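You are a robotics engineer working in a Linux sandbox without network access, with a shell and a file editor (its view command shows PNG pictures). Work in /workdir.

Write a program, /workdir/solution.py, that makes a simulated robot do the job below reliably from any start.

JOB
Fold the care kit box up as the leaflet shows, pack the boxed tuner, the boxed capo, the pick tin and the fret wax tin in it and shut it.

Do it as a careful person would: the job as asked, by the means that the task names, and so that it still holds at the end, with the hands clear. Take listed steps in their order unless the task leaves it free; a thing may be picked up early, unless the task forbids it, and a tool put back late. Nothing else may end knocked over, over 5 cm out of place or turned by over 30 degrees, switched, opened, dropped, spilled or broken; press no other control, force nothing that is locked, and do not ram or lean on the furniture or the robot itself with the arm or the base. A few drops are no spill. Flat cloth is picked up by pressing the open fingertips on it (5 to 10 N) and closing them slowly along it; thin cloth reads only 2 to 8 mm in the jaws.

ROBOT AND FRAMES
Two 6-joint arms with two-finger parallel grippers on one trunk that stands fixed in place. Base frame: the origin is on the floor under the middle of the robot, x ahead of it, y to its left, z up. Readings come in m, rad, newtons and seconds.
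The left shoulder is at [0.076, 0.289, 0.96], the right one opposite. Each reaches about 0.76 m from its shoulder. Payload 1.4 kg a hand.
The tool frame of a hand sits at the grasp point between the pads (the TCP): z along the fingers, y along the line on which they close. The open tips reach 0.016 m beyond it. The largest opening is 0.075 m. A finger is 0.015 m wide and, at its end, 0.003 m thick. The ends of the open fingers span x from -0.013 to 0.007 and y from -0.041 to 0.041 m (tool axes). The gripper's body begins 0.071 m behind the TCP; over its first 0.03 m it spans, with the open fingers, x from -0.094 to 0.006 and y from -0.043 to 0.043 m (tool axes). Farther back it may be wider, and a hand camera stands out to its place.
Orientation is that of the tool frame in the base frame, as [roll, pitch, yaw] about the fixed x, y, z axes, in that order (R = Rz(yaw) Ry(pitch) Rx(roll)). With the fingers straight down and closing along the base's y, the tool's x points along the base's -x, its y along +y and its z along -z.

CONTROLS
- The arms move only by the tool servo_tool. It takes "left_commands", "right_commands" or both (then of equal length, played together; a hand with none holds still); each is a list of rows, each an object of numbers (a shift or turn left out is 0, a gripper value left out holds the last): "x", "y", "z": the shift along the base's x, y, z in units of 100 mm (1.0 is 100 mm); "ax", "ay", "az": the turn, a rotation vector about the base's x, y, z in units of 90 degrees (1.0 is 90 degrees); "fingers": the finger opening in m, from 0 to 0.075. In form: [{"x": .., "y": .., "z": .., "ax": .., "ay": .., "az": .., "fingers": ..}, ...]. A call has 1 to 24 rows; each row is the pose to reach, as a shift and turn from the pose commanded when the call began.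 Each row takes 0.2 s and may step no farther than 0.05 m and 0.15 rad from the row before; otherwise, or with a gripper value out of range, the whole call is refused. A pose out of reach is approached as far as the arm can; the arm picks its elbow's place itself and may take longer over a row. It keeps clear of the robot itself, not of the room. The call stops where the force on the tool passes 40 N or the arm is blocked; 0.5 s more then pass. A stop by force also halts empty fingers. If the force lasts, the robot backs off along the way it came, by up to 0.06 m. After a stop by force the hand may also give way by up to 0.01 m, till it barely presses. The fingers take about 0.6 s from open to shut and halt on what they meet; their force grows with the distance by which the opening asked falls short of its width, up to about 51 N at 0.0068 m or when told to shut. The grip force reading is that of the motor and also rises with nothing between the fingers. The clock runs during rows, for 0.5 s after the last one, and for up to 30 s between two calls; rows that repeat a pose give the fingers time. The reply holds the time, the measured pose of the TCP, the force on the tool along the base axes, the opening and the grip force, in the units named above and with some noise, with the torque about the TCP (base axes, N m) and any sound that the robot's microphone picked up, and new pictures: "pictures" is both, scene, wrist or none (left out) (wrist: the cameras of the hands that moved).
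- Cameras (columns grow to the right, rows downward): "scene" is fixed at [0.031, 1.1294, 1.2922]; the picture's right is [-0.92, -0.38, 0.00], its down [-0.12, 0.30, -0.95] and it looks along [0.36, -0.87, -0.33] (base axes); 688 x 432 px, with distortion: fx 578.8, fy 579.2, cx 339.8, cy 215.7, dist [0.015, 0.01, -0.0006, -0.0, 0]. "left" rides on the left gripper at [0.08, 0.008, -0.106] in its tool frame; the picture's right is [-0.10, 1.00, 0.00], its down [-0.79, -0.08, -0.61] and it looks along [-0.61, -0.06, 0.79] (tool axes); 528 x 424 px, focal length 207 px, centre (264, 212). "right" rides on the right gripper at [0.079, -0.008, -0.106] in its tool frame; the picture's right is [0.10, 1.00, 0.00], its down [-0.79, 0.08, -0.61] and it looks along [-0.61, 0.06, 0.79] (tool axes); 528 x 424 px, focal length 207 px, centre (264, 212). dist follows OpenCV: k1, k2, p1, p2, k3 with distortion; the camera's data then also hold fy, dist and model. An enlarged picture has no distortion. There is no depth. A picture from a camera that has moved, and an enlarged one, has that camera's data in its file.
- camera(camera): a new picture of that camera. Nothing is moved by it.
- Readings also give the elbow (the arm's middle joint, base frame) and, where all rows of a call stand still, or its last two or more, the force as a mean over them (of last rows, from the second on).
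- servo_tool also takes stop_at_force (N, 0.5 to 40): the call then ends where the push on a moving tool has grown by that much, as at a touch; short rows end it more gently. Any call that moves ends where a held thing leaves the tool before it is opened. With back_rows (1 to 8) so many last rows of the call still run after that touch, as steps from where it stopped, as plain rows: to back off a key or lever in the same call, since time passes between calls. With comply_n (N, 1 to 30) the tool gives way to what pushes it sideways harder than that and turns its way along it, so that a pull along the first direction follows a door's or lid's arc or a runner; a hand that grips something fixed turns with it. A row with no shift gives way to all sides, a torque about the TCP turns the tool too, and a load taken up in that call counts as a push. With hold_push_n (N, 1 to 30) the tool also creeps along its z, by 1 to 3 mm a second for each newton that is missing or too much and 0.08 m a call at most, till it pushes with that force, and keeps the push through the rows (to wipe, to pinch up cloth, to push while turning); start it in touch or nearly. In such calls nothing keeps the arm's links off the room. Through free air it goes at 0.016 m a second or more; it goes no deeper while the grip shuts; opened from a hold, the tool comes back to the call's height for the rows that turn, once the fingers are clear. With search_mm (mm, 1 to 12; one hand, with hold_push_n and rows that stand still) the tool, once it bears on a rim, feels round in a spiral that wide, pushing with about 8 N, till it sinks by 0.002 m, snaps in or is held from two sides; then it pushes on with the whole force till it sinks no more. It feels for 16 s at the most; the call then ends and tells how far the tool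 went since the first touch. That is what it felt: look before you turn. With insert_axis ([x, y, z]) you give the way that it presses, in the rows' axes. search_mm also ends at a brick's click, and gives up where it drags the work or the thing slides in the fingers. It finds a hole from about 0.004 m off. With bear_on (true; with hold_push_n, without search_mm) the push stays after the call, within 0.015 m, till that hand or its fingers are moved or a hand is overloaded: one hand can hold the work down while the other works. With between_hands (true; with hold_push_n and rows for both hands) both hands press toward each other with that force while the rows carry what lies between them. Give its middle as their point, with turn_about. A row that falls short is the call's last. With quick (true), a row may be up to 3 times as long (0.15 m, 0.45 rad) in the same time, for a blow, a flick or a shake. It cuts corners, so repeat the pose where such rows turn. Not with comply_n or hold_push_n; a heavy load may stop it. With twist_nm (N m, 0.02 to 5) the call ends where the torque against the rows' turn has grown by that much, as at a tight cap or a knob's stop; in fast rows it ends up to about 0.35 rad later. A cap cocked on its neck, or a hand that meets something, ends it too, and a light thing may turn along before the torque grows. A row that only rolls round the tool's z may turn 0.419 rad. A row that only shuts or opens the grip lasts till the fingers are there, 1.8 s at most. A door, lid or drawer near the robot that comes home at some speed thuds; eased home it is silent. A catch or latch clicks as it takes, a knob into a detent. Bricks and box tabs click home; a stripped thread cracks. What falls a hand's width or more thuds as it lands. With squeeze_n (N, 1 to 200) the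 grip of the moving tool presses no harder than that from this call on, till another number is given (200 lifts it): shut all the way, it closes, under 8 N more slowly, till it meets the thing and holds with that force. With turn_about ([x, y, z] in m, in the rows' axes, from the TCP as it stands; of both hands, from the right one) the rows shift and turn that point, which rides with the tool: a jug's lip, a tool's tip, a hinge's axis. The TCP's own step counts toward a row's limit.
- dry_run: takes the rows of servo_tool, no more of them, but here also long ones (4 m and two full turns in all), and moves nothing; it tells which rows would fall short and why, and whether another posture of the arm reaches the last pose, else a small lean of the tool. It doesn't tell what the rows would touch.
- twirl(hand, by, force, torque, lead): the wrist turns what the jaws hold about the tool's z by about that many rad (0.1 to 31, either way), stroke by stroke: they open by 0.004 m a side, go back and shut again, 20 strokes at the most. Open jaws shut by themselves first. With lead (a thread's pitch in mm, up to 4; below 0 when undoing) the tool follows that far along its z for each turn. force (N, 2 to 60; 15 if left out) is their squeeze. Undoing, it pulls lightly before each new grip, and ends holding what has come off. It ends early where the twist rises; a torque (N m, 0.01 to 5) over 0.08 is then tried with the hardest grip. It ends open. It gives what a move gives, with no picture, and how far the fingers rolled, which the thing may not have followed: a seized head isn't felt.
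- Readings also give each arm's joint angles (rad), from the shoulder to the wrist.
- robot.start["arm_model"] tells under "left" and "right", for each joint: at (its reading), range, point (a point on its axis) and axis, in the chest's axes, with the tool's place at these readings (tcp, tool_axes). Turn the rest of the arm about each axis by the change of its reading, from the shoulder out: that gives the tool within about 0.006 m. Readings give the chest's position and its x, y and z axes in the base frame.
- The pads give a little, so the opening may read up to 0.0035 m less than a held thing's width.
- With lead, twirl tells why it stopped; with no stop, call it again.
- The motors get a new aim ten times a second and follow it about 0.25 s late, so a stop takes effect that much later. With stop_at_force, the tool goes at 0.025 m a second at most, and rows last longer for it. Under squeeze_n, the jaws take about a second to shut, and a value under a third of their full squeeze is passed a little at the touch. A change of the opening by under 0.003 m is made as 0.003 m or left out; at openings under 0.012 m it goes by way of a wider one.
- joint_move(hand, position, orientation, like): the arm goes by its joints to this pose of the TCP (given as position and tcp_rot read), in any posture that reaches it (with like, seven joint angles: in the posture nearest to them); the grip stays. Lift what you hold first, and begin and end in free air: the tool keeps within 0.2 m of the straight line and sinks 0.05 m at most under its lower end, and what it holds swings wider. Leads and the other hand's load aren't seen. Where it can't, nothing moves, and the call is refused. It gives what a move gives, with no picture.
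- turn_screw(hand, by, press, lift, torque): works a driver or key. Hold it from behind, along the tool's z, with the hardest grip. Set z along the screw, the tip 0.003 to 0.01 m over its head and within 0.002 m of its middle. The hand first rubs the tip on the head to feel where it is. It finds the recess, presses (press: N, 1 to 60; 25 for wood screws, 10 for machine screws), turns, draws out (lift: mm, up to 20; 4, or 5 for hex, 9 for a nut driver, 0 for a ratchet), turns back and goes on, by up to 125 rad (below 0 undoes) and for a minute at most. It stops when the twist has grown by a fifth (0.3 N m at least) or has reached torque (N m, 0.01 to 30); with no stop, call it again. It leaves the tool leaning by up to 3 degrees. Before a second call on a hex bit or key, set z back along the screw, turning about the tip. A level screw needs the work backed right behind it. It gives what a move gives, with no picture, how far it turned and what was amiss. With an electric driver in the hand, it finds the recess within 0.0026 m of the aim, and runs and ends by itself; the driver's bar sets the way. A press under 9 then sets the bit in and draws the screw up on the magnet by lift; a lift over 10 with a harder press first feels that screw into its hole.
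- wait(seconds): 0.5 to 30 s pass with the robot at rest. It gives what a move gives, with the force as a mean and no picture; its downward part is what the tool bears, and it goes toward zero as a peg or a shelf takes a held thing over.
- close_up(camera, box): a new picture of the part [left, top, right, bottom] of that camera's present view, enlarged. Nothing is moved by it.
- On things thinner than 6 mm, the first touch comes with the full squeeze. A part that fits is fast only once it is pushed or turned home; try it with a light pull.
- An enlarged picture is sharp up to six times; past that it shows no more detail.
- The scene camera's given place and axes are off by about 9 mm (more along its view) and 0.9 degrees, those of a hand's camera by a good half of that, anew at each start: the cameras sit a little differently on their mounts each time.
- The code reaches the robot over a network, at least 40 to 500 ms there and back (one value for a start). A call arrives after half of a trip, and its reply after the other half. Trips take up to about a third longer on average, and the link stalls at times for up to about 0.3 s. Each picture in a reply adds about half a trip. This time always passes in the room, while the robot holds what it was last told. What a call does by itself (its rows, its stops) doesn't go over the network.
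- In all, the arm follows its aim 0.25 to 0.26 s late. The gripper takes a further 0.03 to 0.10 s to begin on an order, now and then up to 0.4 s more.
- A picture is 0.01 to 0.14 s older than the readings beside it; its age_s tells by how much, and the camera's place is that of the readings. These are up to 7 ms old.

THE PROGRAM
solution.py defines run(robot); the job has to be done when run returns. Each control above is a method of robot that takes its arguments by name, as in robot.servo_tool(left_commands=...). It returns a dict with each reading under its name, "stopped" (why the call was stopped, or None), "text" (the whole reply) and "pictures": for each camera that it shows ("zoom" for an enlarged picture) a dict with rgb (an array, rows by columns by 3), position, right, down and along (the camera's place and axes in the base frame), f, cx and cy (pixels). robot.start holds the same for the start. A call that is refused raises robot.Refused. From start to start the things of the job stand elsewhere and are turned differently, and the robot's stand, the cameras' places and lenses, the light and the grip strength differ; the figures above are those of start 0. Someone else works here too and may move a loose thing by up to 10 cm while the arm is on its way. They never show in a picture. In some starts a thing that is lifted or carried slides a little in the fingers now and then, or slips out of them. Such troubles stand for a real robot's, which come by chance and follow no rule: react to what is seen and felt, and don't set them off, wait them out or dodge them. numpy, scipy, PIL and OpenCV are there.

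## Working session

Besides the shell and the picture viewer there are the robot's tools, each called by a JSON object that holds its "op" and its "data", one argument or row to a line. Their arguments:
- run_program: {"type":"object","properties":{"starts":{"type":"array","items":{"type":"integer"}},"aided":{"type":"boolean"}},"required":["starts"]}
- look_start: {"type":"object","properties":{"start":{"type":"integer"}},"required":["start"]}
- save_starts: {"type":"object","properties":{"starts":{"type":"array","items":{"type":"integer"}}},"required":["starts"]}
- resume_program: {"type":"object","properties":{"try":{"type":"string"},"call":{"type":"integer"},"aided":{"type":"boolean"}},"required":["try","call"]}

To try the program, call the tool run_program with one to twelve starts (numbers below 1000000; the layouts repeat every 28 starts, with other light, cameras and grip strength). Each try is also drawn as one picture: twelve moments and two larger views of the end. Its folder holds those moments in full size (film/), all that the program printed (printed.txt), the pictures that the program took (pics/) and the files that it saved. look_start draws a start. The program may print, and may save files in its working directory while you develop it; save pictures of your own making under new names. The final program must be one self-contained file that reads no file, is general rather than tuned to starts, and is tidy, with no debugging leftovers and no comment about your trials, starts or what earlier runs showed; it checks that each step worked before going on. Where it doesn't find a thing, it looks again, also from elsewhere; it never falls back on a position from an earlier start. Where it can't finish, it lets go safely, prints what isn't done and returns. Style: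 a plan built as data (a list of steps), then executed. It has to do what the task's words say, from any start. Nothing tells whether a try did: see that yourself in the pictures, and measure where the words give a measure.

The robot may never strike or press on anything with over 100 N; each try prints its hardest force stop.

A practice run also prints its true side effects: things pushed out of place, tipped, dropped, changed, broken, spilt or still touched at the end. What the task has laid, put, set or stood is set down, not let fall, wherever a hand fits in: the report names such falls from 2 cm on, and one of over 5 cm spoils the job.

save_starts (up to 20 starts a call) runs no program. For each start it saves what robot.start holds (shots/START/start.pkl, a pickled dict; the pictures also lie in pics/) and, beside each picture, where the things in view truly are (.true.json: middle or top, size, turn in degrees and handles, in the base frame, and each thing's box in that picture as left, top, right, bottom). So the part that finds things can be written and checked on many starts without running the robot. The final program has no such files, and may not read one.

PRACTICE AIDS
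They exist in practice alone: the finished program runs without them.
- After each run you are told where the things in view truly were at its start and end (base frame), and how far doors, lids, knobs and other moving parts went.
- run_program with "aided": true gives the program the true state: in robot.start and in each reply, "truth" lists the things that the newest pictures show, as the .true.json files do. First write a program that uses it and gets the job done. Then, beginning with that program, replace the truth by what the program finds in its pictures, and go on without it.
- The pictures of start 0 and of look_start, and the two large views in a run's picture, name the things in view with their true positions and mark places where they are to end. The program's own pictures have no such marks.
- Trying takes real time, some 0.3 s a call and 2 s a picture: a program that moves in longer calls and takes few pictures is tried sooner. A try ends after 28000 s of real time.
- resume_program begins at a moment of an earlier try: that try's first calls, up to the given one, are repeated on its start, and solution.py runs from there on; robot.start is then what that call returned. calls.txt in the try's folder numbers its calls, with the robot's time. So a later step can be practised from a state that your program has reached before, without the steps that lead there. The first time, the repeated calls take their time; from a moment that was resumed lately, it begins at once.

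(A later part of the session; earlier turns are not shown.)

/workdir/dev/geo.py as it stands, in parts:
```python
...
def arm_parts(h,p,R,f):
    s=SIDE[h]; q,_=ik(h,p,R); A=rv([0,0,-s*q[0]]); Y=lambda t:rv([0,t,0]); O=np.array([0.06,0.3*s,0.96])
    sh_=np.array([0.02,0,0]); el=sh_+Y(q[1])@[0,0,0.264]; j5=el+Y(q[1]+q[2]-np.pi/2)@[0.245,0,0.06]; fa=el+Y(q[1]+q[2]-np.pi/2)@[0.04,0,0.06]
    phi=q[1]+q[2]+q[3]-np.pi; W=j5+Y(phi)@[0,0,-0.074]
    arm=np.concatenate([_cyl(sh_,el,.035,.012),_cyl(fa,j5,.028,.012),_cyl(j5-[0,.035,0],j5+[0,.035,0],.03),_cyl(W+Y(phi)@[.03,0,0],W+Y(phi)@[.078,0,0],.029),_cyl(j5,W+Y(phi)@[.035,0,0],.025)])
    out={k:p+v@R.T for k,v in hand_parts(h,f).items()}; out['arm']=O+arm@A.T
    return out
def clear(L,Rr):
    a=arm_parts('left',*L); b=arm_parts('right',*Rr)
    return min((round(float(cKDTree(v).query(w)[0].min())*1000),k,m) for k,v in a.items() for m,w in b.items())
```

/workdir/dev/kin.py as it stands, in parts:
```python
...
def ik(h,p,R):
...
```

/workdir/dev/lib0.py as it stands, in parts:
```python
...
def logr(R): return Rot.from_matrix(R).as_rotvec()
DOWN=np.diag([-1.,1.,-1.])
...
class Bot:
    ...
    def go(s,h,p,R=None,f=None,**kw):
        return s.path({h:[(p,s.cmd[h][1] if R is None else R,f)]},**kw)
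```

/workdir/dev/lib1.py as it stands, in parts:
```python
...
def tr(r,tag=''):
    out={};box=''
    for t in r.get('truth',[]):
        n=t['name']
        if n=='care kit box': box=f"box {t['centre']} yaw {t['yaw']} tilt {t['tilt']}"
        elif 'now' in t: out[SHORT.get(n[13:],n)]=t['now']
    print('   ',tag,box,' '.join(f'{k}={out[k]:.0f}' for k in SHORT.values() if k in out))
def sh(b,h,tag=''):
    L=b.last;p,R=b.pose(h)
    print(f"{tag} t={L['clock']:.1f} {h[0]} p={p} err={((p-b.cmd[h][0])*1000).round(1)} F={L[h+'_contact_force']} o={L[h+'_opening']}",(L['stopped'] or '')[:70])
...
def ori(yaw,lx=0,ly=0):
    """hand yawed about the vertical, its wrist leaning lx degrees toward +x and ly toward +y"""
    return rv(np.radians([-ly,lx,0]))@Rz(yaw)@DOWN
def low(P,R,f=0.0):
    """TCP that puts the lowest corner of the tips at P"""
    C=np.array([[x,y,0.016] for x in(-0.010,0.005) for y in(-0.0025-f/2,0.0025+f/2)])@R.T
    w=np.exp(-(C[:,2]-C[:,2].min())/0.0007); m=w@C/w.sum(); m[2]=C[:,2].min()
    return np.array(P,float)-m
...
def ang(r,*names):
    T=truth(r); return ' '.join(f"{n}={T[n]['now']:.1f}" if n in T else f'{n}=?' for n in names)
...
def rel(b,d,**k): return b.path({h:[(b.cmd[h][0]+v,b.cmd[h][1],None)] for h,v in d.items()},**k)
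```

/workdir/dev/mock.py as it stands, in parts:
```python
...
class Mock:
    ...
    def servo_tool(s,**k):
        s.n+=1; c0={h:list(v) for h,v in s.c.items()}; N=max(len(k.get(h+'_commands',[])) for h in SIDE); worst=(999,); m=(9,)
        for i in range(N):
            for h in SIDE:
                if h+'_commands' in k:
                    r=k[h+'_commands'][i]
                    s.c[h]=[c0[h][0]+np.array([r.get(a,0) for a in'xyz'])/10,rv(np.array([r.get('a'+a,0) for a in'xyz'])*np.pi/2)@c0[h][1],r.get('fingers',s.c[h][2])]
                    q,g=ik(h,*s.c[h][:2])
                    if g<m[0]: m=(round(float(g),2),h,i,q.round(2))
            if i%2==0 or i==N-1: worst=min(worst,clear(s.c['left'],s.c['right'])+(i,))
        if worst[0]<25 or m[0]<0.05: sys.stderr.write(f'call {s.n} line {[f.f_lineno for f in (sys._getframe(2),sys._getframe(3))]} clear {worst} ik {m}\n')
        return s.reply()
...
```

{"op": "run_program", "data": {
  "starts": [7],
  "aided": true
}}

```text
start 7: the program crashed; ended at 27 s after 13 calls; force stops 0; side effects: care box is still touched; picture: runs/013_start7/film.png
truly, at the start (base frame, m): care kit box middle [0.481, 0.061, 0.754], turned -180.0 degrees; boxed tuner middle [0.593, 0.363, 0.764], turned 142.0 degrees; care kit box inside top [0.481, 0.059, 0.756], turned -180.0 degrees; boxed capo middle [0.369, 0.361, 0.762], turned 16.0 degrees; pick tin middle [0.595, -0.301, 0.761], turned -121.0 degrees; fret wax tin middle [0.357, -0.326, 0.762], turned 81.0 degrees; care kit box right lid wing middle [0.383, -0.139, 0.754], turned to 0.0 degrees (shut 90.0, open 0.0); care kit box right back ear middle [0.372, -0.04, 0.754], turned to 0.0 degrees (shut 90.0, open 0.0); care kit box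 lid middle [0.483, -0.136, 0.754], turned to 0.0 degrees (shut 90.0, open 0.0); care kit box back wall middle [0.482, -0.04, 0.754], turned to -0.0 degrees (shut 90.0, open 0.0); care kit box right side middle [0.371, 0.06, 0.754], turned to 0.0 degrees (shut 90.0, open 0.0); care kit box lid flap middle [0.483, -0.227, 0.754], turned to 0.0 degrees (shut 90.0, open 0.0); red plug middle [0.325, 0.663, 0.747], turned 13.0 degrees; packing board middle [0.482, 0.014, 0.746], turned -90.0 degrees; red plug middle [0.365, 0.663, 0.747], turned 171.0 degrees; yellow plug middle [0.395, 0.663, 0.747], turned 119.0 degrees
truly, at the end (base frame, m): care kit box middle [0.435, 0.061, 0.754], turned -180.0 degrees; boxed tuner middle [0.593, 0.363, 0.764], turned 142.0 degrees; care kit box inside top [0.435, 0.059, 0.756], turned -180.0 degrees; boxed capo middle [0.369, 0.361, 0.762], turned 16.0 degrees; pick tin middle [0.595, -0.301, 0.761], turned -121.0 degrees; fret wax tin middle [0.357, -0.326, 0.762], turned 81.0 degrees; care kit box back wall middle [0.435, -0.04, 0.754], turned to 0.0 degrees (shut 90.0, open 0.0); packing board middle [0.482, 0.014, 0.746], turned -90.0 degrees; care kit box right side middle [0.324, 0.06, 0.755], turned to 0.1 degrees (shut 90.0, open 0.0); care kit box right front ear middle [0.323, 0.163, 0.755], turned to 0.0 degrees (shut 90.0, open 0.0); care kit box left back ear middle [0.546, -0.039, 0.755], turned to 0.1 degrees (shut 90.0, open 0.0); care kit box right back ear middle [0.325, -0.04, 0.755], turned to 0.0 degrees (shut 90.0, open 0.0); care kit box lid middle [0.436, -0.135, 0.754], turned to -0.0 degrees (shut 90.0, open 0.0); care kit box left side middle [0.545, 0.061, 0.755], turned to 0.1 degrees (shut 90.0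, open 0.0); care kit box left lid wing middle [0.536, -0.138, 0.755], turned to 0.1 degrees (shut 90.0, open 0.0); care kit box right lid wing middle [0.335, -0.139, 0.755], turned to 0.1 degrees (shut 90.0, open 0.0)
truly, parts that move: care kit box right lid wing turns from 90 (shut) to 0 (open) degrees: 0 at the start, 0 to 0.1 on the way, 0.1 at the end; care kit box right back ear turns from 90 (shut) to 0 (open) degrees: 0 at the start, 0 to 0 on the way, 0 at the end; care kit box lid turns from 90 (shut) to 0 (open) degrees: 0 at the start, 0 to 0 on the way, -0 at the end; care kit box back wall turns from 90 (shut) to 0 (open) degrees: -0 at the start, -0 to -0 on the way, 0 at the end; care kit box right side turns from 90 (shut) to 0 (open) degrees: 0 at the start, 0 to 0.1 on the way, 0.1 at the end; care kit box lid flap turns from 90 (shut) to 0 (open) degrees: 0 at the start, 0 to 0 on the way, 0 at the end; care kit box front wall turns from 90 (shut) to 0 (open) degrees: -0 at the start, -0 to -0 on the way, 0 at the end; care kit box wall top turns from 90 (shut) to 0 (open) degrees: -0 at the start, -0 to -0 on the way, -0 at the end
0.7758 stopped in row 6 (left hand): the force on the tool changed by as much as was asked; the commanded pose now lies on the row's line, as far along as the tool got
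 t=7.9 l p=[0.4794 0.1124 0.7758] err=[-0.8  0.6  0. ] F=[-5.1, 2.4, 1.5] o=0.0 stopped in row 6 (left hand): the force on the tool changed by as much
0.7788 stopped in row 6 (right hand): the force on the tool changed by as much as was asked; the commanded pose now lies on the row's line, as far along as the tool got
 t=9.9 r p=[ 0.4777 -0.1016  0.7788] err=[-2.5 -1.8  0. ] F=[-4.9, -1.8, 0.7] o=0.0 stopped in row 6 (right hand): the force on the tool changed by as muc
 t=11.1 l p=[0.479  0.1121 0.7752] err=[-1.2  0.3  1.4] F=[0.4, 1.0, 2.5] o=0.0 
 t=11.1 r p=[ 0.4777 -0.1011  0.7783] err=[-2.5 -1.3  1.5] F=[3.4, 0.9, 6.0] o=0.0 
 t=13.9 l p=[0.4142 0.1092 0.7755] err=[ 9.  -2.6  1.7] F=[4.3, -1.8, 1.8] o=0.0 
 t=13.9 r p=[ 0.4135 -0.0986  0.7794] err=[8.3 1.2 2.6] F=[4.7, 1.5, 2.6] o=0.0 
     box [0.435, 0.06, 0.754] yaw -180.0 tilt 0 NF=0 NB=0 N=0 W=0 T=-0 I=-0 B=-0 L=0 LF=0 NW=0
     box [0.435, 0.061, 0.754] yaw -180.0 tilt 0 NF=0 NB=0 N=0 W=0 T=-0 I=-0 B=-0 L=0 LF=0 NW=0
0.7781
Traceback (most recent call last):
  File "solution.py", line 149, in run
    b.go('left',P(ex-0.015,0.755),hold=2); z=touch(b,'left'); dz=z-P(0,0.74)[2]; print('dz',dz)
                                                                 ~^~~~~~~~~~~~~
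TypeError: unsupported operand type(s) for -: 'NoneType' and 'float'
```

```bash
cd /workdir; cat runs/013*/calls.txt | tail -3; cat > dev/e8.py <<'E'
def run(robot):
    b=Bot(robot)
    cx,cy=0.435,0.061
    R=ori(-90,-40,15); ex=cx-0.1345; y=cy+0.04
    def P(x,z): return low([x,y,z],R)
    b.go('left',P(ex-0.015,0.744),R,hold=2); sh(b,'left')
    rel(b,{'right':[0,0,-0.008]},hold=1); sh(b,'right')
    b.go('left',P(ex+0.006,0.744),step=0.006,hold=2,pictures='both'); sh(b,'left',ang(b.last,'N'))
    for x,z in ((0.008,0.755),(0.012,0.762),(0.018,0.772),(0.03,0.775),(0.045,0.775),(0.06,0.775),(0.07,0.775),(0.08,0.775)):
        b.go('left',P(ex+x,z),step=0.007,hold=2,pictures='wrist'); sh(b,'left',ang(b.last,'N','NF','NB'))
        b.go('left',P(ex+0.006,0.745 if x<0.04 else 0.76),step=0.02,pictures='wrist'); print('    released',ang(b.last,'N'))
    b.go('left',b.cmd['left'][0],hold=20,pictures='both'); tr(b.last,'later')
E
./mk e8
```

```text
11 23.3 s servo_tool
12 25.2 s servo_tool
13 26.4 s servo_tool
```

{"op": "resume_program", "data": {
  "try": "013_start7",
  "call": 12,
  "aided": true
}}

```text
start 7: the program ran to its end; ended at 26 s after 1 calls; force stops 0; side effects: care box is still touched; picture: runs/014_start7/film.png
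truly, at the start (base frame, m): care kit box middle [0.481, 0.061, 0.754], turned -180.0 degrees; boxed tuner middle [0.593, 0.363, 0.764], turned 142.0 degrees; care kit box inside top [0.481, 0.059, 0.756], turned -180.0 degrees; boxed capo middle [0.369, 0.361, 0.762], turned 16.0 degrees; pick tin middle [0.595, -0.301, 0.761], turned -121.0 degrees; fret wax tin middle [0.357, -0.326, 0.762], turned 81.0 degrees; care kit box right lid wing middle [0.383, -0.139, 0.754], turned to 0.0 degrees (shut 90.0, open 0.0); care kit box right back ear middle [0.372, -0.04, 0.754], turned to 0.0 degrees (shut 90.0, open 0.0); care kit box lid middle [0.483, -0.136, 0.754], turned to 0.0 degrees (shut 90.0, open 0.0); care kit box back wall middle [0.482, -0.04, 0.754], turned to -0.0 degrees (shut 90.0, open 0.0); care kit box right side middle [0.371, 0.06, 0.754], turned to 0.0 degrees (shut 90.0, open 0.0); care kit box lid flap middle [0.483, -0.227, 0.754], turned to 0.0 degrees (shut 90.0, open 0.0); red plug middle [0.325, 0.663, 0.747], turned 13.0 degrees; packing board middle [0.482, 0.014, 0.746], turned -90.0 degrees; red plug middle [0.365, 0.663, 0.747], turned 171.0 degrees; yellow plug middle [0.395, 0.663, 0.747], turned 119.0 degrees
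truly, at the end (base frame, m): care kit box middle [0.435, 0.061, 0.754], turned -180.0 degrees; boxed tuner middle [0.593, 0.363, 0.764], turned 142.0 degrees; care kit box inside top [0.435, 0.059, 0.756], turned -180.0 degrees; boxed capo middle [0.369, 0.361, 0.762], turned 16.0 degrees; pick tin middle [0.595, -0.301, 0.761], turned -121.0 degrees; fret wax tin middle [0.357, -0.326, 0.762], turned 81.0 degrees; care kit box back wall middle [0.435, -0.04, 0.754], turned to 0.0 degrees (shut 90.0, open 0.0); packing board middle [0.482, 0.014, 0.746], turned -90.0 degrees; care kit box right side middle [0.324, 0.06, 0.755], turned to 0.1 degrees (shut 90.0, open 0.0); care kit box right front ear middle [0.323, 0.163, 0.755], turned to 0.0 degrees (shut 90.0, open 0.0); care kit box left back ear middle [0.546, -0.039, 0.755], turned to 0.1 degrees (shut 90.0, open 0.0); care kit box right back ear middle [0.325, -0.04, 0.755], turned to 0.0 degrees (shut 90.0, open 0.0); care kit box lid middle [0.436, -0.135, 0.754], turned to -0.0 degrees (shut 90.0, open 0.0); care kit box left side middle [0.545, 0.061, 0.755], turned to 0.1 degrees (shut 90.0, open 0.0); care kit box left lid wing middle [0.536, -0.138, 0.755], turned to 0.1 degrees (shut 90.0, open 0.0); care kit box front wall middle [0.434, 0.162, 0.755], turned to 0.0 degrees (shut 90.0, open 0.0)
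truly, parts that move: care kit box right lid wing turns from 90 (shut) to 0 (open) degrees: 0 at the start, 0 to 0.1 on the way, 0.1 at the end; care kit box right back ear turns from 90 (shut) to 0 (open) degrees: 0 at the start, 0 to 0 on the way, 0 at the end; care kit box lid turns from 90 (shut) to 0 (open) degrees: 0 at the start, 0 to 0 on the way, -0 at the end; care kit box back wall turns from 90 (shut) to 0 (open) degrees: -0 at the start, -0 to -0 on the way, 0 at the end; care kit box right side turns from 90 (shut) to 0 (open) degrees: 0 at the start, 0 to 0.1 on the way, 0.1 at the end; care kit box lid flap turns from 90 (shut) to 0 (open) degrees: 0 at the start, 0 to 0 on the way, 0 at the end; care kit box front wall turns from 90 (shut) to 0 (open) degrees: -0 at the start, -0 to -0 on the way, 0 at the end; care kit box wall top turns from 90 (shut) to 0 (open) degrees: -0 at the start, -0 to -0 on the way, -0 at the end
SHORT left hand out of reach, approached as far as the arm can row 1 (row 1: the arm would meet the robot's body; short by 0.007 m and 0.017 rad)
```

```bash
cd /workdir; cat > /tmp/t.py <<'E'
import json,numpy as np
j=json.load(open('/workdir/runs/003_start7/pics/001_scene.json'))
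def ray(u,v): return np.array(j['along'])+np.array(j['right'])*(u-j['cx'])/j['f']+np.array(j['down'])*(v-j['cy'])/j['f']
o=np.array(j['position'])
for z in (0.86,0.87,0.88,0.893):
    print(z,[(o+ray(*p)*(z-o[2])/ray(*p)[2]).round(3) for p in((420,131),(554,326),(600,268))])
p=o+ray(554,326)*(0.88-o[2])/ray(554,326)[2]; r=ray(554,376); print(o+r*(p[1]-o[1])/r[1])
E
python3 /tmp/t.py
cat > dev/e9.py <<'E'
def run(robot):
    b=Bot(robot); rng=np.random.default_rng(0); out=open('dry.jsonl','w')
    def dry(h,poses):
        p0,R0=b.cmd[h]; rows=[]
        for p,R in poses:
            d=(p-p0)*10; w=logr(R@R0.T)/(np.pi/2); rows.append({k:float(v) for k,v in zip(('x','y','z','ax','ay','az'),np.r_[d,w])})
        try: r=robot.dry_run(**{h+'_commands':rows})
        except robot.Refused as e: print(e); return
        out.write(json.dumps(dict(h=h,poses=[[list(p),R.tolist()] for p,R in poses],other=[list(b.cmd['right'][0]),b.cmd['right'][1].tolist()],f=b.last['right_opening'],text=r['text']))+'\n')
        return r
    b.go('right',[0.35,-0.4,0.9],DOWN,0); b.go('left',[0.40,0.2,0.88],DOWN,0,hold=3)
    n=0
    while n<50:
        R=ori(rng.uniform(-120,30),rng.uniform(-50,10),rng.uniform(-10,50)); y=rng.uniform(-0.05,0.3); z=rng.uniform(0.76,0.83)
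        poses=[(np.array([x,y,z]),R) for x in np.linspace(0.40,0.17,24)]
        if ik('left',*poses[0])[1]<0.05: continue
        r=dry('left',poses); n+=1
        if n<2: print(r['text'])
    for k in range(8):
        b.go('left',[0.35,0.35,0.88],DOWN,0)
        Rr=ori(rng.uniform(0,110),rng.uniform(-25,5),rng.uniform(-35,0)); pr=np.array([rng.uniform(0.33,0.45),rng.uniform(-0.1,0.03),0.82])
        if ik('right',pr,Rr)[1]<0.1: continue
        b.go('right',pr,Rr,hold=5); n=0
        while n<25:
            R=ori(rng.uniform(-120,30),rng.uniform(-30,10),rng.uniform(-10,40)); x=pr[0]+rng.uniform(-0.12,0.12); z=rng.uniform(0.8,0.9)
            poses=[(np.array([x,y,z]),R) for y in np.linspace(pr[1]+0.28,pr[1]-0.02,24)]
            if ik('left',*poses[0])[1]<0.05: continue
            dry('left',poses); n+=1
E
./mk e9
```

```text
0.86 [array([ 0.17 , -0.459,  0.86 ]), array([0.157, 0.421, 0.86 ]), array([0.05 , 0.288, 0.86 ])]
0.87 [array([ 0.177, -0.417,  0.87 ]), array([0.164, 0.436, 0.87 ]), array([0.061, 0.307, 0.87 ])]
0.88 [array([ 0.184, -0.375,  0.88 ]), array([0.171, 0.452, 0.88 ]), array([0.071, 0.327, 0.88 ])]
0.893 [array([ 0.192, -0.32 ,  0.893]), array([0.18 , 0.472, 0.893]), array([0.084, 0.352, 0.893])]
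[0.16310918 0.45174551 0.82010377]
```

{"op": "run_program", "data": {
  "starts": [7],
  "aided": true
}}

```text
start 7: the program ran to its end; ended at 123 s after 268 calls; force stops 0; side effects: none; picture: runs/015_start7/film.png
truly, at the start (base frame, m): care kit box middle [0.481, 0.061, 0.754], turned -180.0 degrees; boxed tuner middle [0.593, 0.363, 0.764], turned 142.0 degrees; care kit box inside top [0.481, 0.059, 0.756], turned -180.0 degrees; boxed capo middle [0.369, 0.361, 0.762], turned 16.0 degrees; pick tin middle [0.595, -0.301, 0.761], turned -121.0 degrees; fret wax tin middle [0.357, -0.326, 0.762], turned 81.0 degrees; care kit box right lid wing middle [0.383, -0.139, 0.754], turned to 0.0 degrees (shut 90.0, open 0.0); care kit box right back ear middle [0.372, -0.04, 0.754], turned to 0.0 degrees (shut 90.0, open 0.0); care kit box lid middle [0.483, -0.136, 0.754], turned to 0.0 degrees (shut 90.0, open 0.0); care kit box back wall middle [0.482, -0.04, 0.754], turned to -0.0 degrees (shut 90.0, open 0.0); care kit box right side middle [0.371, 0.06, 0.754], turned to 0.0 degrees (shut 90.0, open 0.0); care kit box lid flap middle [0.483, -0.227, 0.754], turned to 0.0 degrees (shut 90.0, open 0.0); red plug middle [0.325, 0.663, 0.747], turned 13.0 degrees; packing board middle [0.482, 0.014, 0.746], turned -90.0 degrees; red plug middle [0.365, 0.663, 0.747], turned 171.0 degrees; yellow plug middle [0.395, 0.663, 0.747], turned 119.0 degrees
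truly, at the end (base frame, m): care kit box middle [0.481, 0.061, 0.754], turned -180.0 degrees; boxed tuner middle [0.593, 0.363, 0.764], turned 142.0 degrees; care kit box inside top [0.481, 0.059, 0.756], turned -180.0 degrees; boxed capo middle [0.369, 0.361, 0.762], turned 16.0 degrees; pick tin middle [0.595, -0.301, 0.761], turned -121.0 degrees; care kit box right back ear middle [0.372, -0.04, 0.754], turned to 0.0 degrees (shut 90.0, open 0.0); care kit box right side middle [0.371, 0.06, 0.754], turned to 0.0 degrees (shut 90.0, open 0.0); care kit box right lid wing middle [0.383, -0.139, 0.754], turned to 0.0 degrees (shut 90.0, open 0.0); care kit box back wall middle [0.482, -0.04, 0.754], turned to -0.0 degrees (shut 90.0, open 0.0); packing board middle [0.482, 0.014, 0.746], turned -90.0 degrees; care kit box lid middle [0.483, -0.136, 0.754], turned to 0.0 degrees (shut 90.0, open 0.0); care kit box right front ear middle [0.37, 0.162, 0.754], turned to -0.0 degrees (shut 90.0, open 0.0); care kit box inner wall middle [0.48, 0.216, 0.754], turned to 0.0 degrees (shut 90.0, open 0.0); care kit box front wall middle [0.481, 0.161, 0.754], turned to -0.0 degrees (shut 90.0, open 0.0); care kit box left back ear middle [0.593, -0.039, 0.754], turned to 0.0 degrees (shut 90.0, open 0.0); care kit box lid flap middle [0.483, -0.227, 0.754], turned to 0.0 degrees (shut 90.0, open 0.0)
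truly, parts that move: care kit box right lid wing turns from 90 (shut) to 0 (open) degrees: 0 at the start, 0 to 0 on the way, 0 at the end; care kit box right back ear turns from 90 (shut) to 0 (open) degrees: 0 at the start, 0 to 0 on the way, 0 at the end; care kit box lid turns from 90 (shut) to 0 (open) degrees: 0 at the start, 0 to 0 on the way, 0 at the end; care kit box back wall turns from 90 (shut) to 0 (open) degrees: -0 at the start, -0 to -0 on the way, -0 at the end; care kit box right side turns from 90 (shut) to 0 (open) degrees: 0 at the start, 0 to 0 on the way, 0 at the end; care kit box lid flap turns from 90 (shut) to 0 (open) degrees: 0 at the start, 0 to 0 on the way, 0 at the end; care kit box left lid wing turns from 90 (shut) to 0 (open) degrees: 0 at the start, 0 to 0 on the way, 0 at the end; care kit box right front ear turns from 90 (shut) to 0 (open) degrees: -0 at the start, -0 to -0 on the way, -0 at the end
left hand would fall short: row 20, 21, 22, 23, 24 (row 20: the arm would meet the robot's body; short by 0.006 m and 0.0 rad; no clear posture reaches the last pose from here)
```

```bash
cd /workdir; cat > /tmp/t.py <<'E'
for f in('lib0','kin','lib1','geo'): exec(open(f'/workdir/dev/{f}.py').read())
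import re,collections
L=[json.loads(l) for l in open('/workdir/runs/015_start7/dry.jsonl')]
def boxd(P): return np.linalg.norm(np.maximum(np.maximum(P-[0.162,0.43,0.868],np.array([-0.2,-0.43,0.81])-P),0),axis=1).min()
res=collections.defaultdict(list)
for i,l in enumerate(L):
    m=re.search(r'\(row (\d+): ([^;]*);',l['text'])
    k=int(m.group(1))-1 if m else None; why=m.group(2) if m else 'ok'
    p,R=l['poses'][k if m else -1]; p=np.array(p);R=np.array(R)
    a=arm_parts('left',p,R,0)
    if i<50:
        d={n:round(boxd(v)*1000) for n,v in a.items() if n in('body','cam','arm')}
        res['B '+why].append(tuple(d.values()))
    else:
        if k==0: continue
        b=arm_parts('right',np.array(l['other'][0]),np.array(l['other'][1]),0)
        d=sorted((round(float(cKDTree(v).query(w)[0].min())*1000),n[0],m_[0]) for n,v in a.items() for m_,w in b.items())
        if m: res['A '+why].append(''.join(map(str,d[0]))+'/'+str(min(x[0] for x in d if x[1] in 'ab' and x[2] in 'ab')))
        else: res['A ok'].append(min(clear((np.array(p),np.array(R),0),(np.array(l['other'][0]),np.array(l['other'][1]),0))[0] for p,R in l['poses'][::4]))
for k,v in res.items(): print(k,len(v),*v)
E
python3 /tmp/t.py
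```

```text
B the arm would meet the robot's body 44 (0, 0, 72) (0, 22, 79) (43, 2, 46) (0, 32, 86) (0, 0, 88) (75, 0, 90) (0, 2, 45) (49, 0, 85) (94, 0, 81) (61, 1, 49) (0, 36, 45) (33, 0, 59) (0, 13, 91) (13, 2, 73) (89, 0, 89) (79, 0, 79) (23, 64, 90) (61, 0, 81) (29, 13, 64) (36, 0, 81) (54, 5, 78) (0, 6, 84) (0, 21, 70) (57, 0, 86) (9, 0, 91) (48, 0, 80) (54, 0, 56) (0, 31, 25) (0, 4, 85) (0, 0, 69) (15, 39, 78) (81, 0, 80) (90, 0, 92) (0, 13, 84) (3, 1, 70) (2, 55, 82) (0, 20, 23) (3, 11, 82) (77, 0, 76) (58, 0, 87) (81, 0, 87) (44, 0, 88) (0, 18, 85) (63, 0, 81)
B joint 3 at its end (1 is at the shoulder) 5 (25, 70, 56) (18, 29, 60) (18, 27, 63) (13, 44, 73) (26, 11, 59)
B joint 4 at its end (1 is at the shoulder) 1 (8, 13, 22)
A joint 4 at its end (1 is at the shoulder) 4 23ba/23 40ba/40 0ff/1 2cb/78
A the arm would meet the other arm 162 1bb/1 11aa/11 2ba/2 1bb/1 5aa/5 2ba/2 4bb/4 1bb/1 8aa/8 11fb/14 2fb/3 3aa/3 1fb/2 4bb/4 1bb/1 1fb/2 12aa/12 19bb/19 13ba/13 4aa/4 5bf/7 6bb/6 0fb/1 0fb/1 0fb/1 1fb/3 2ba/2 5bb/5 0fb/1 1bf/2 0fb/1 1bb/1 1bb/1 6aa/6 4bb/4 0bb/0 0fb/1 1bb/1 1bb/1 0fb/1 9cb/15 0bb/0 0bf/1 1bb/1 0bb/0 13bb/13 0ff/1 0fb/2 1bb/1 1bb/1 1bf/4 1bb/1 1bb/1 0bb/0 1bb/1 0bb/0 0bb/0 0ff/1 0bb/0 0fb/2 1bb/1 11bb/11 4ab/4 1fb/3 0bb/0 1bf/2 2fb/8 0cb/1 0bf/1 1bb/1 0ff/1 12ba/12 0bb/0 0fb/1 0bb/0 1ba/1 0ff/1 2ca/47 9ab/9 0bb/0 0bb/0 19aa/19 0fb/3 5fb/9 0ff/1 1bb/1 1bb/1 1bb/1 0ff/1 1ba/1 9fb/17 1bb/1 15aa/15 0fb/1 15bb/15 0fb/1 0fb/1 0fb/5 8bb/8 1fb/7 0bb/0 0bf/1 0fb/1 1fb/2 1bb/1 6bb/6 0bb/0 0bb/0 0bf/1 1fb/2 0ff/1 0bf/1 1bb/1 1bb/1 15bb/15 1fb/4 1bb/1 2bb/2 1bb/1 0bb/0 1bb/1 20bb/20 1bb/1 0fb/8 1cb/9 23aa/23 4fb/13 1bb/1 0fb/1 1bf/4 2bb/2 23aa/23 0bf/1 17fb/23 8bb/8 2fb/9 2ba/2 5ba/5 0ff/2 1fb/5 1bb/1 0ba/0 0fb/1 5fb/12 5bb/5 0fb/1 1bb/1 6fb/13 1bb/1 0bb/0 1bb/1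 0fb/3 1bb/1 0fb/1 2ba/2 0ff/1 0fb/1 0fb/1 0fb/1 6aa/6 1fb/2 0bf/1
A the arm can't take that pose from this posture 7 1cb/22 38bb/38 74bb/74 51bf/52 1cb/27 42bf/45 1bb/1
A ok 24 9 24 7 10 6 35 1 57 6 40 37 28 8 71 30 6 1 25 26 12 34 7 56 54
A the arm would meet the robot's body 1 243bb/243
```

```bash
cd /workdir; cat >> dev/geo.py <<'E'
def plat(h,p,R,f):
    a=arm_parts(h,p,R,f)
    return min((round(1000*np.linalg.norm(np.maximum(np.maximum(v-[0.162,0.43,0.868],np.array([-0.2,-0.43,0.81])-v),0),axis=1).min())+(15 if n=='cam' else 0),'plat',h,n) for n,v in a.items() if n in('body','cam','arm'))
E
sed -i "s/worst=min(worst,clear(s.c\['left'\],s.c\['right'\])+(i,))/worst=min(worst,clear(s.c['left'],s.c['right'])+(i,),plat('left',*s.c['left']),plat('right',*s.c['right']))/" dev/mock.py
sed -i 's/R=ori(-90,-40,15)/R=ori(-90,-28,15)/; s/b.go(.left.,P(ex-0.015,0.744),R,hold=2)/b.go("left",P(ex-0.010,0.76),R); b.go("left",P(ex-0.012,0.743),R,hold=2)/' dev/e8.py; ./mk e8
```

```text
(no output)
```

{"op": "resume_program", "data": {
  "try": "013_start7",
  "call": 12,
  "aided": true
}}

```text
start 7: the program ran to its end; ended at 70 s after 21 calls; force stops 4, the hardest at 46 N; side effects: care box is still touched; picture: runs/016_start7/film.png
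truly, at the start (base frame, m): care kit box middle [0.481, 0.061, 0.754], turned -180.0 degrees; boxed tuner middle [0.593, 0.363, 0.764], turned 142.0 degrees; care kit box inside top [0.481, 0.059, 0.756], turned -180.0 degrees; boxed capo middle [0.369, 0.361, 0.762], turned 16.0 degrees; pick tin middle [0.595, -0.301, 0.761], turned -121.0 degrees; fret wax tin middle [0.357, -0.326, 0.762], turned 81.0 degrees; care kit box right lid wing middle [0.383, -0.139, 0.754], turned to 0.0 degrees (shut 90.0, open 0.0); care kit box right back ear middle [0.372, -0.04, 0.754], turned to 0.0 degrees (shut 90.0, open 0.0); care kit box lid middle [0.483, -0.136, 0.754], turned to 0.0 degrees (shut 90.0, open 0.0); care kit box back wall middle [0.482, -0.04, 0.754], turned to -0.0 degrees (shut 90.0, open 0.0); care kit box right side middle [0.371, 0.06, 0.754], turned to 0.0 degrees (shut 90.0, open 0.0); care kit box lid flap middle [0.483, -0.227, 0.754], turned to 0.0 degrees (shut 90.0, open 0.0); red plug middle [0.325, 0.663, 0.747], turned 13.0 degrees; packing board middle [0.482, 0.014, 0.746], turned -90.0 degrees; red plug middle [0.365, 0.663, 0.747], turned 171.0 degrees; yellow plug middle [0.395, 0.663, 0.747], turned 119.0 degrees
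truly, at the end (base frame, m): care kit box middle [0.458, 0.052, 0.754], turned 175.0 degrees; boxed tuner middle [0.593, 0.363, 0.764], turned 142.0 degrees; care kit box inside top [0.458, 0.05, 0.756], turned 175.0 degrees; boxed capo middle [0.369, 0.361, 0.762], turned 16.0 degrees; pick tin middle [0.595, -0.301, 0.761], turned -121.0 degrees; fret wax tin middle [0.357, -0.326, 0.762], turned 81.0 degrees; care kit box back wall middle [0.449, -0.048, 0.754], turned to 0.0 degrees (shut 90.0, open 0.0); packing board middle [0.482, 0.014, 0.746], turned -90.0 degrees; care kit box right side middle [0.348, 0.062, 0.754], turned to 0.0 degrees (shut 90.0, open 0.0); care kit box right front ear middle [0.358, 0.164, 0.755], turned to 1.2 degrees (shut 90.0, open 0.0); care kit box right back ear middle [0.339, -0.037, 0.755], turned to 1.3 degrees (shut 90.0, open 0.0); care kit box left back ear middle [0.559, -0.058, 0.755], turned to 0.1 degrees (shut 90.0, open 0.0); care kit box lid middle [0.44, -0.143, 0.754], turned to -0.0 degrees (shut 90.0, open 0.0); care kit box left side middle [0.568, 0.041, 0.755], turned to 1.1 degrees (shut 90.0, open 0.0); care kit box right lid wing middle [0.34, -0.137, 0.755], turned to 0.1 degrees (shut 90.0, open 0.0); care kit box left lid wing middle [0.539, -0.156, 0.755], turned to 0.4 degrees (shut 90.0, open 0.0)
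truly, parts that move: care kit box right lid wing turns from 90 (shut) to 0 (open) degrees: 0 at the start, 0 to 0.1 on the way, 0.1 at the end; care kit box right back ear turns from 90 (shut) to 0 (open) degrees: 0 at the start, 0 to 1.3 on the way, 1.3 at the end; care kit box lid turns from 90 (shut) to 0 (open) degrees: 0 at the start, -0.1 to 0.1 on the way, -0 at the end; care kit box back wall turns from 90 (shut) to 0 (open) degrees: -0 at the start, -0.4 to -0 on the way, 0 at the end; care kit box right side turns from 90 (shut) to 0 (open) degrees: 0 at the start, -6.4 to 0.1 on the way, 0 at the end; care kit box lid flap turns from 90 (shut) to 0 (open) degrees: 0 at the start, 0 to 0 on the way, 0 at the end; care kit box right front ear turns from 90 (shut) to 0 (open) degrees: 0 at the start, 0 to 1.4 on the way, 1.2 at the end; care kit box left back ear turns from 90 (shut) to 0 (open) degrees: 0.1 at the start, 0.1 to 0.1 on the way, 0.1 at the end
STOPPED stopped in row 3 (left hand): the force on the tool passed its limit at 46 N (the readings are from after the stop); the commanded pose is now the measured one
 t=28.0 l p=[0.2883 0.0995 0.7706] err=[0. 0. 0.] F=[-7.7, 2.3, 12.2] o=0.0 stopped in row 3 (left hand): the force on the tool passed its limit a
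 t=29.2 r p=[ 0.434  -0.0053  0.7774] err=[-0.3 -0.4  7. ] F=[-2.2, -3.0, 7.0] o=0.0 
STOPPED stopped in row 3 (left hand): the force on the tool passed its limit at 42 N (the readings are from after the stop); the commanded pose is now the measured one
N=-0.1 t=30.6 l p=[0.2964 0.1003 0.7718] err=[0. 0. 0.] F=[1.1, -0.6, 2.7] o=0.0 stopped in row 3 (left hand): the force on the tool passed its limit a
N=-0.1 NF=1.3 NB=1.3 t=32.3 l p=[0.3005 0.1013 0.7712] err=[-2.3  0.9  0.2] F=[-6.5, 2.9, 12.1] o=0.0 
    released N=-0.2
N=-0.0 NF=1.3 NB=1.3 t=35.5 l p=[0.3026 0.1022 0.7748] err=[-4.2  1.8 -3.2] F=[0.1, -0.5, -3.6] o=0.0 
STOPPED stopped in row 1 (left hand): the force on the tool passed its limit at 40 N (the readings are from after the stop); the commanded pose is now the measured one
    released N=-0.0
N=-0.0 NF=1.3 NB=1.3 t=39.1 l p=[0.3088 0.1014 0.7858] err=[-4.   1.  -2.2] F=[-0.7, -0.6, -3.5] o=0.0 
STOPPED stopped in row 2 (left hand): the force on the tool passed its limit at 40 N (the readings are from after the stop); the commanded pose is now the measured one
    released N=0.0
N=0.0 NF=1.3 NB=1.3 t=43.2 l p=[0.3231 0.1013 0.7888] err=[-1.7  0.9 -2.2] F=[0.4, 0.0, -3.4] o=0.0 
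    released N=-0.0
N=-0.0 NF=1.2 NB=1.3 t=47.6 l p=[0.338  0.101  0.7893] err=[-1.8  0.6 -1.7] F=[-1.0, -0.5, -1.9] o=0.0 
    released N=-0.0
N=-0.0 NF=1.2 NB=1.3 t=52.4 l p=[0.3534 0.1003 0.7911] err=[-1.4 -0.1  0.1] F=[-1.8, 2.0, 1.3] o=0.0 
    released N=0.0
N=0.0 NF=1.2 NB=1.3 t=57.5 l p=[0.3637 0.1001 0.7912] err=[-1.1 -0.3  0.2] F=[-3.3, 1.9, 2.6] o=0.0 
    released N=0.0
N=0.0 NF=1.2 NB=1.3 t=62.9 l p=[0.374  0.1001 0.791 ] err=[-0.8 -0.3 -0. ] F=[-2.7, 1.3, 1.6] o=0.0 
    released N=0.0
    later box [0.458, 0.052, 0.754] yaw 175.0 tilt 0 NF=1 NB=1 FB=0 N=0 F=1 B=0 L=-0 NW=0 FW=0
```

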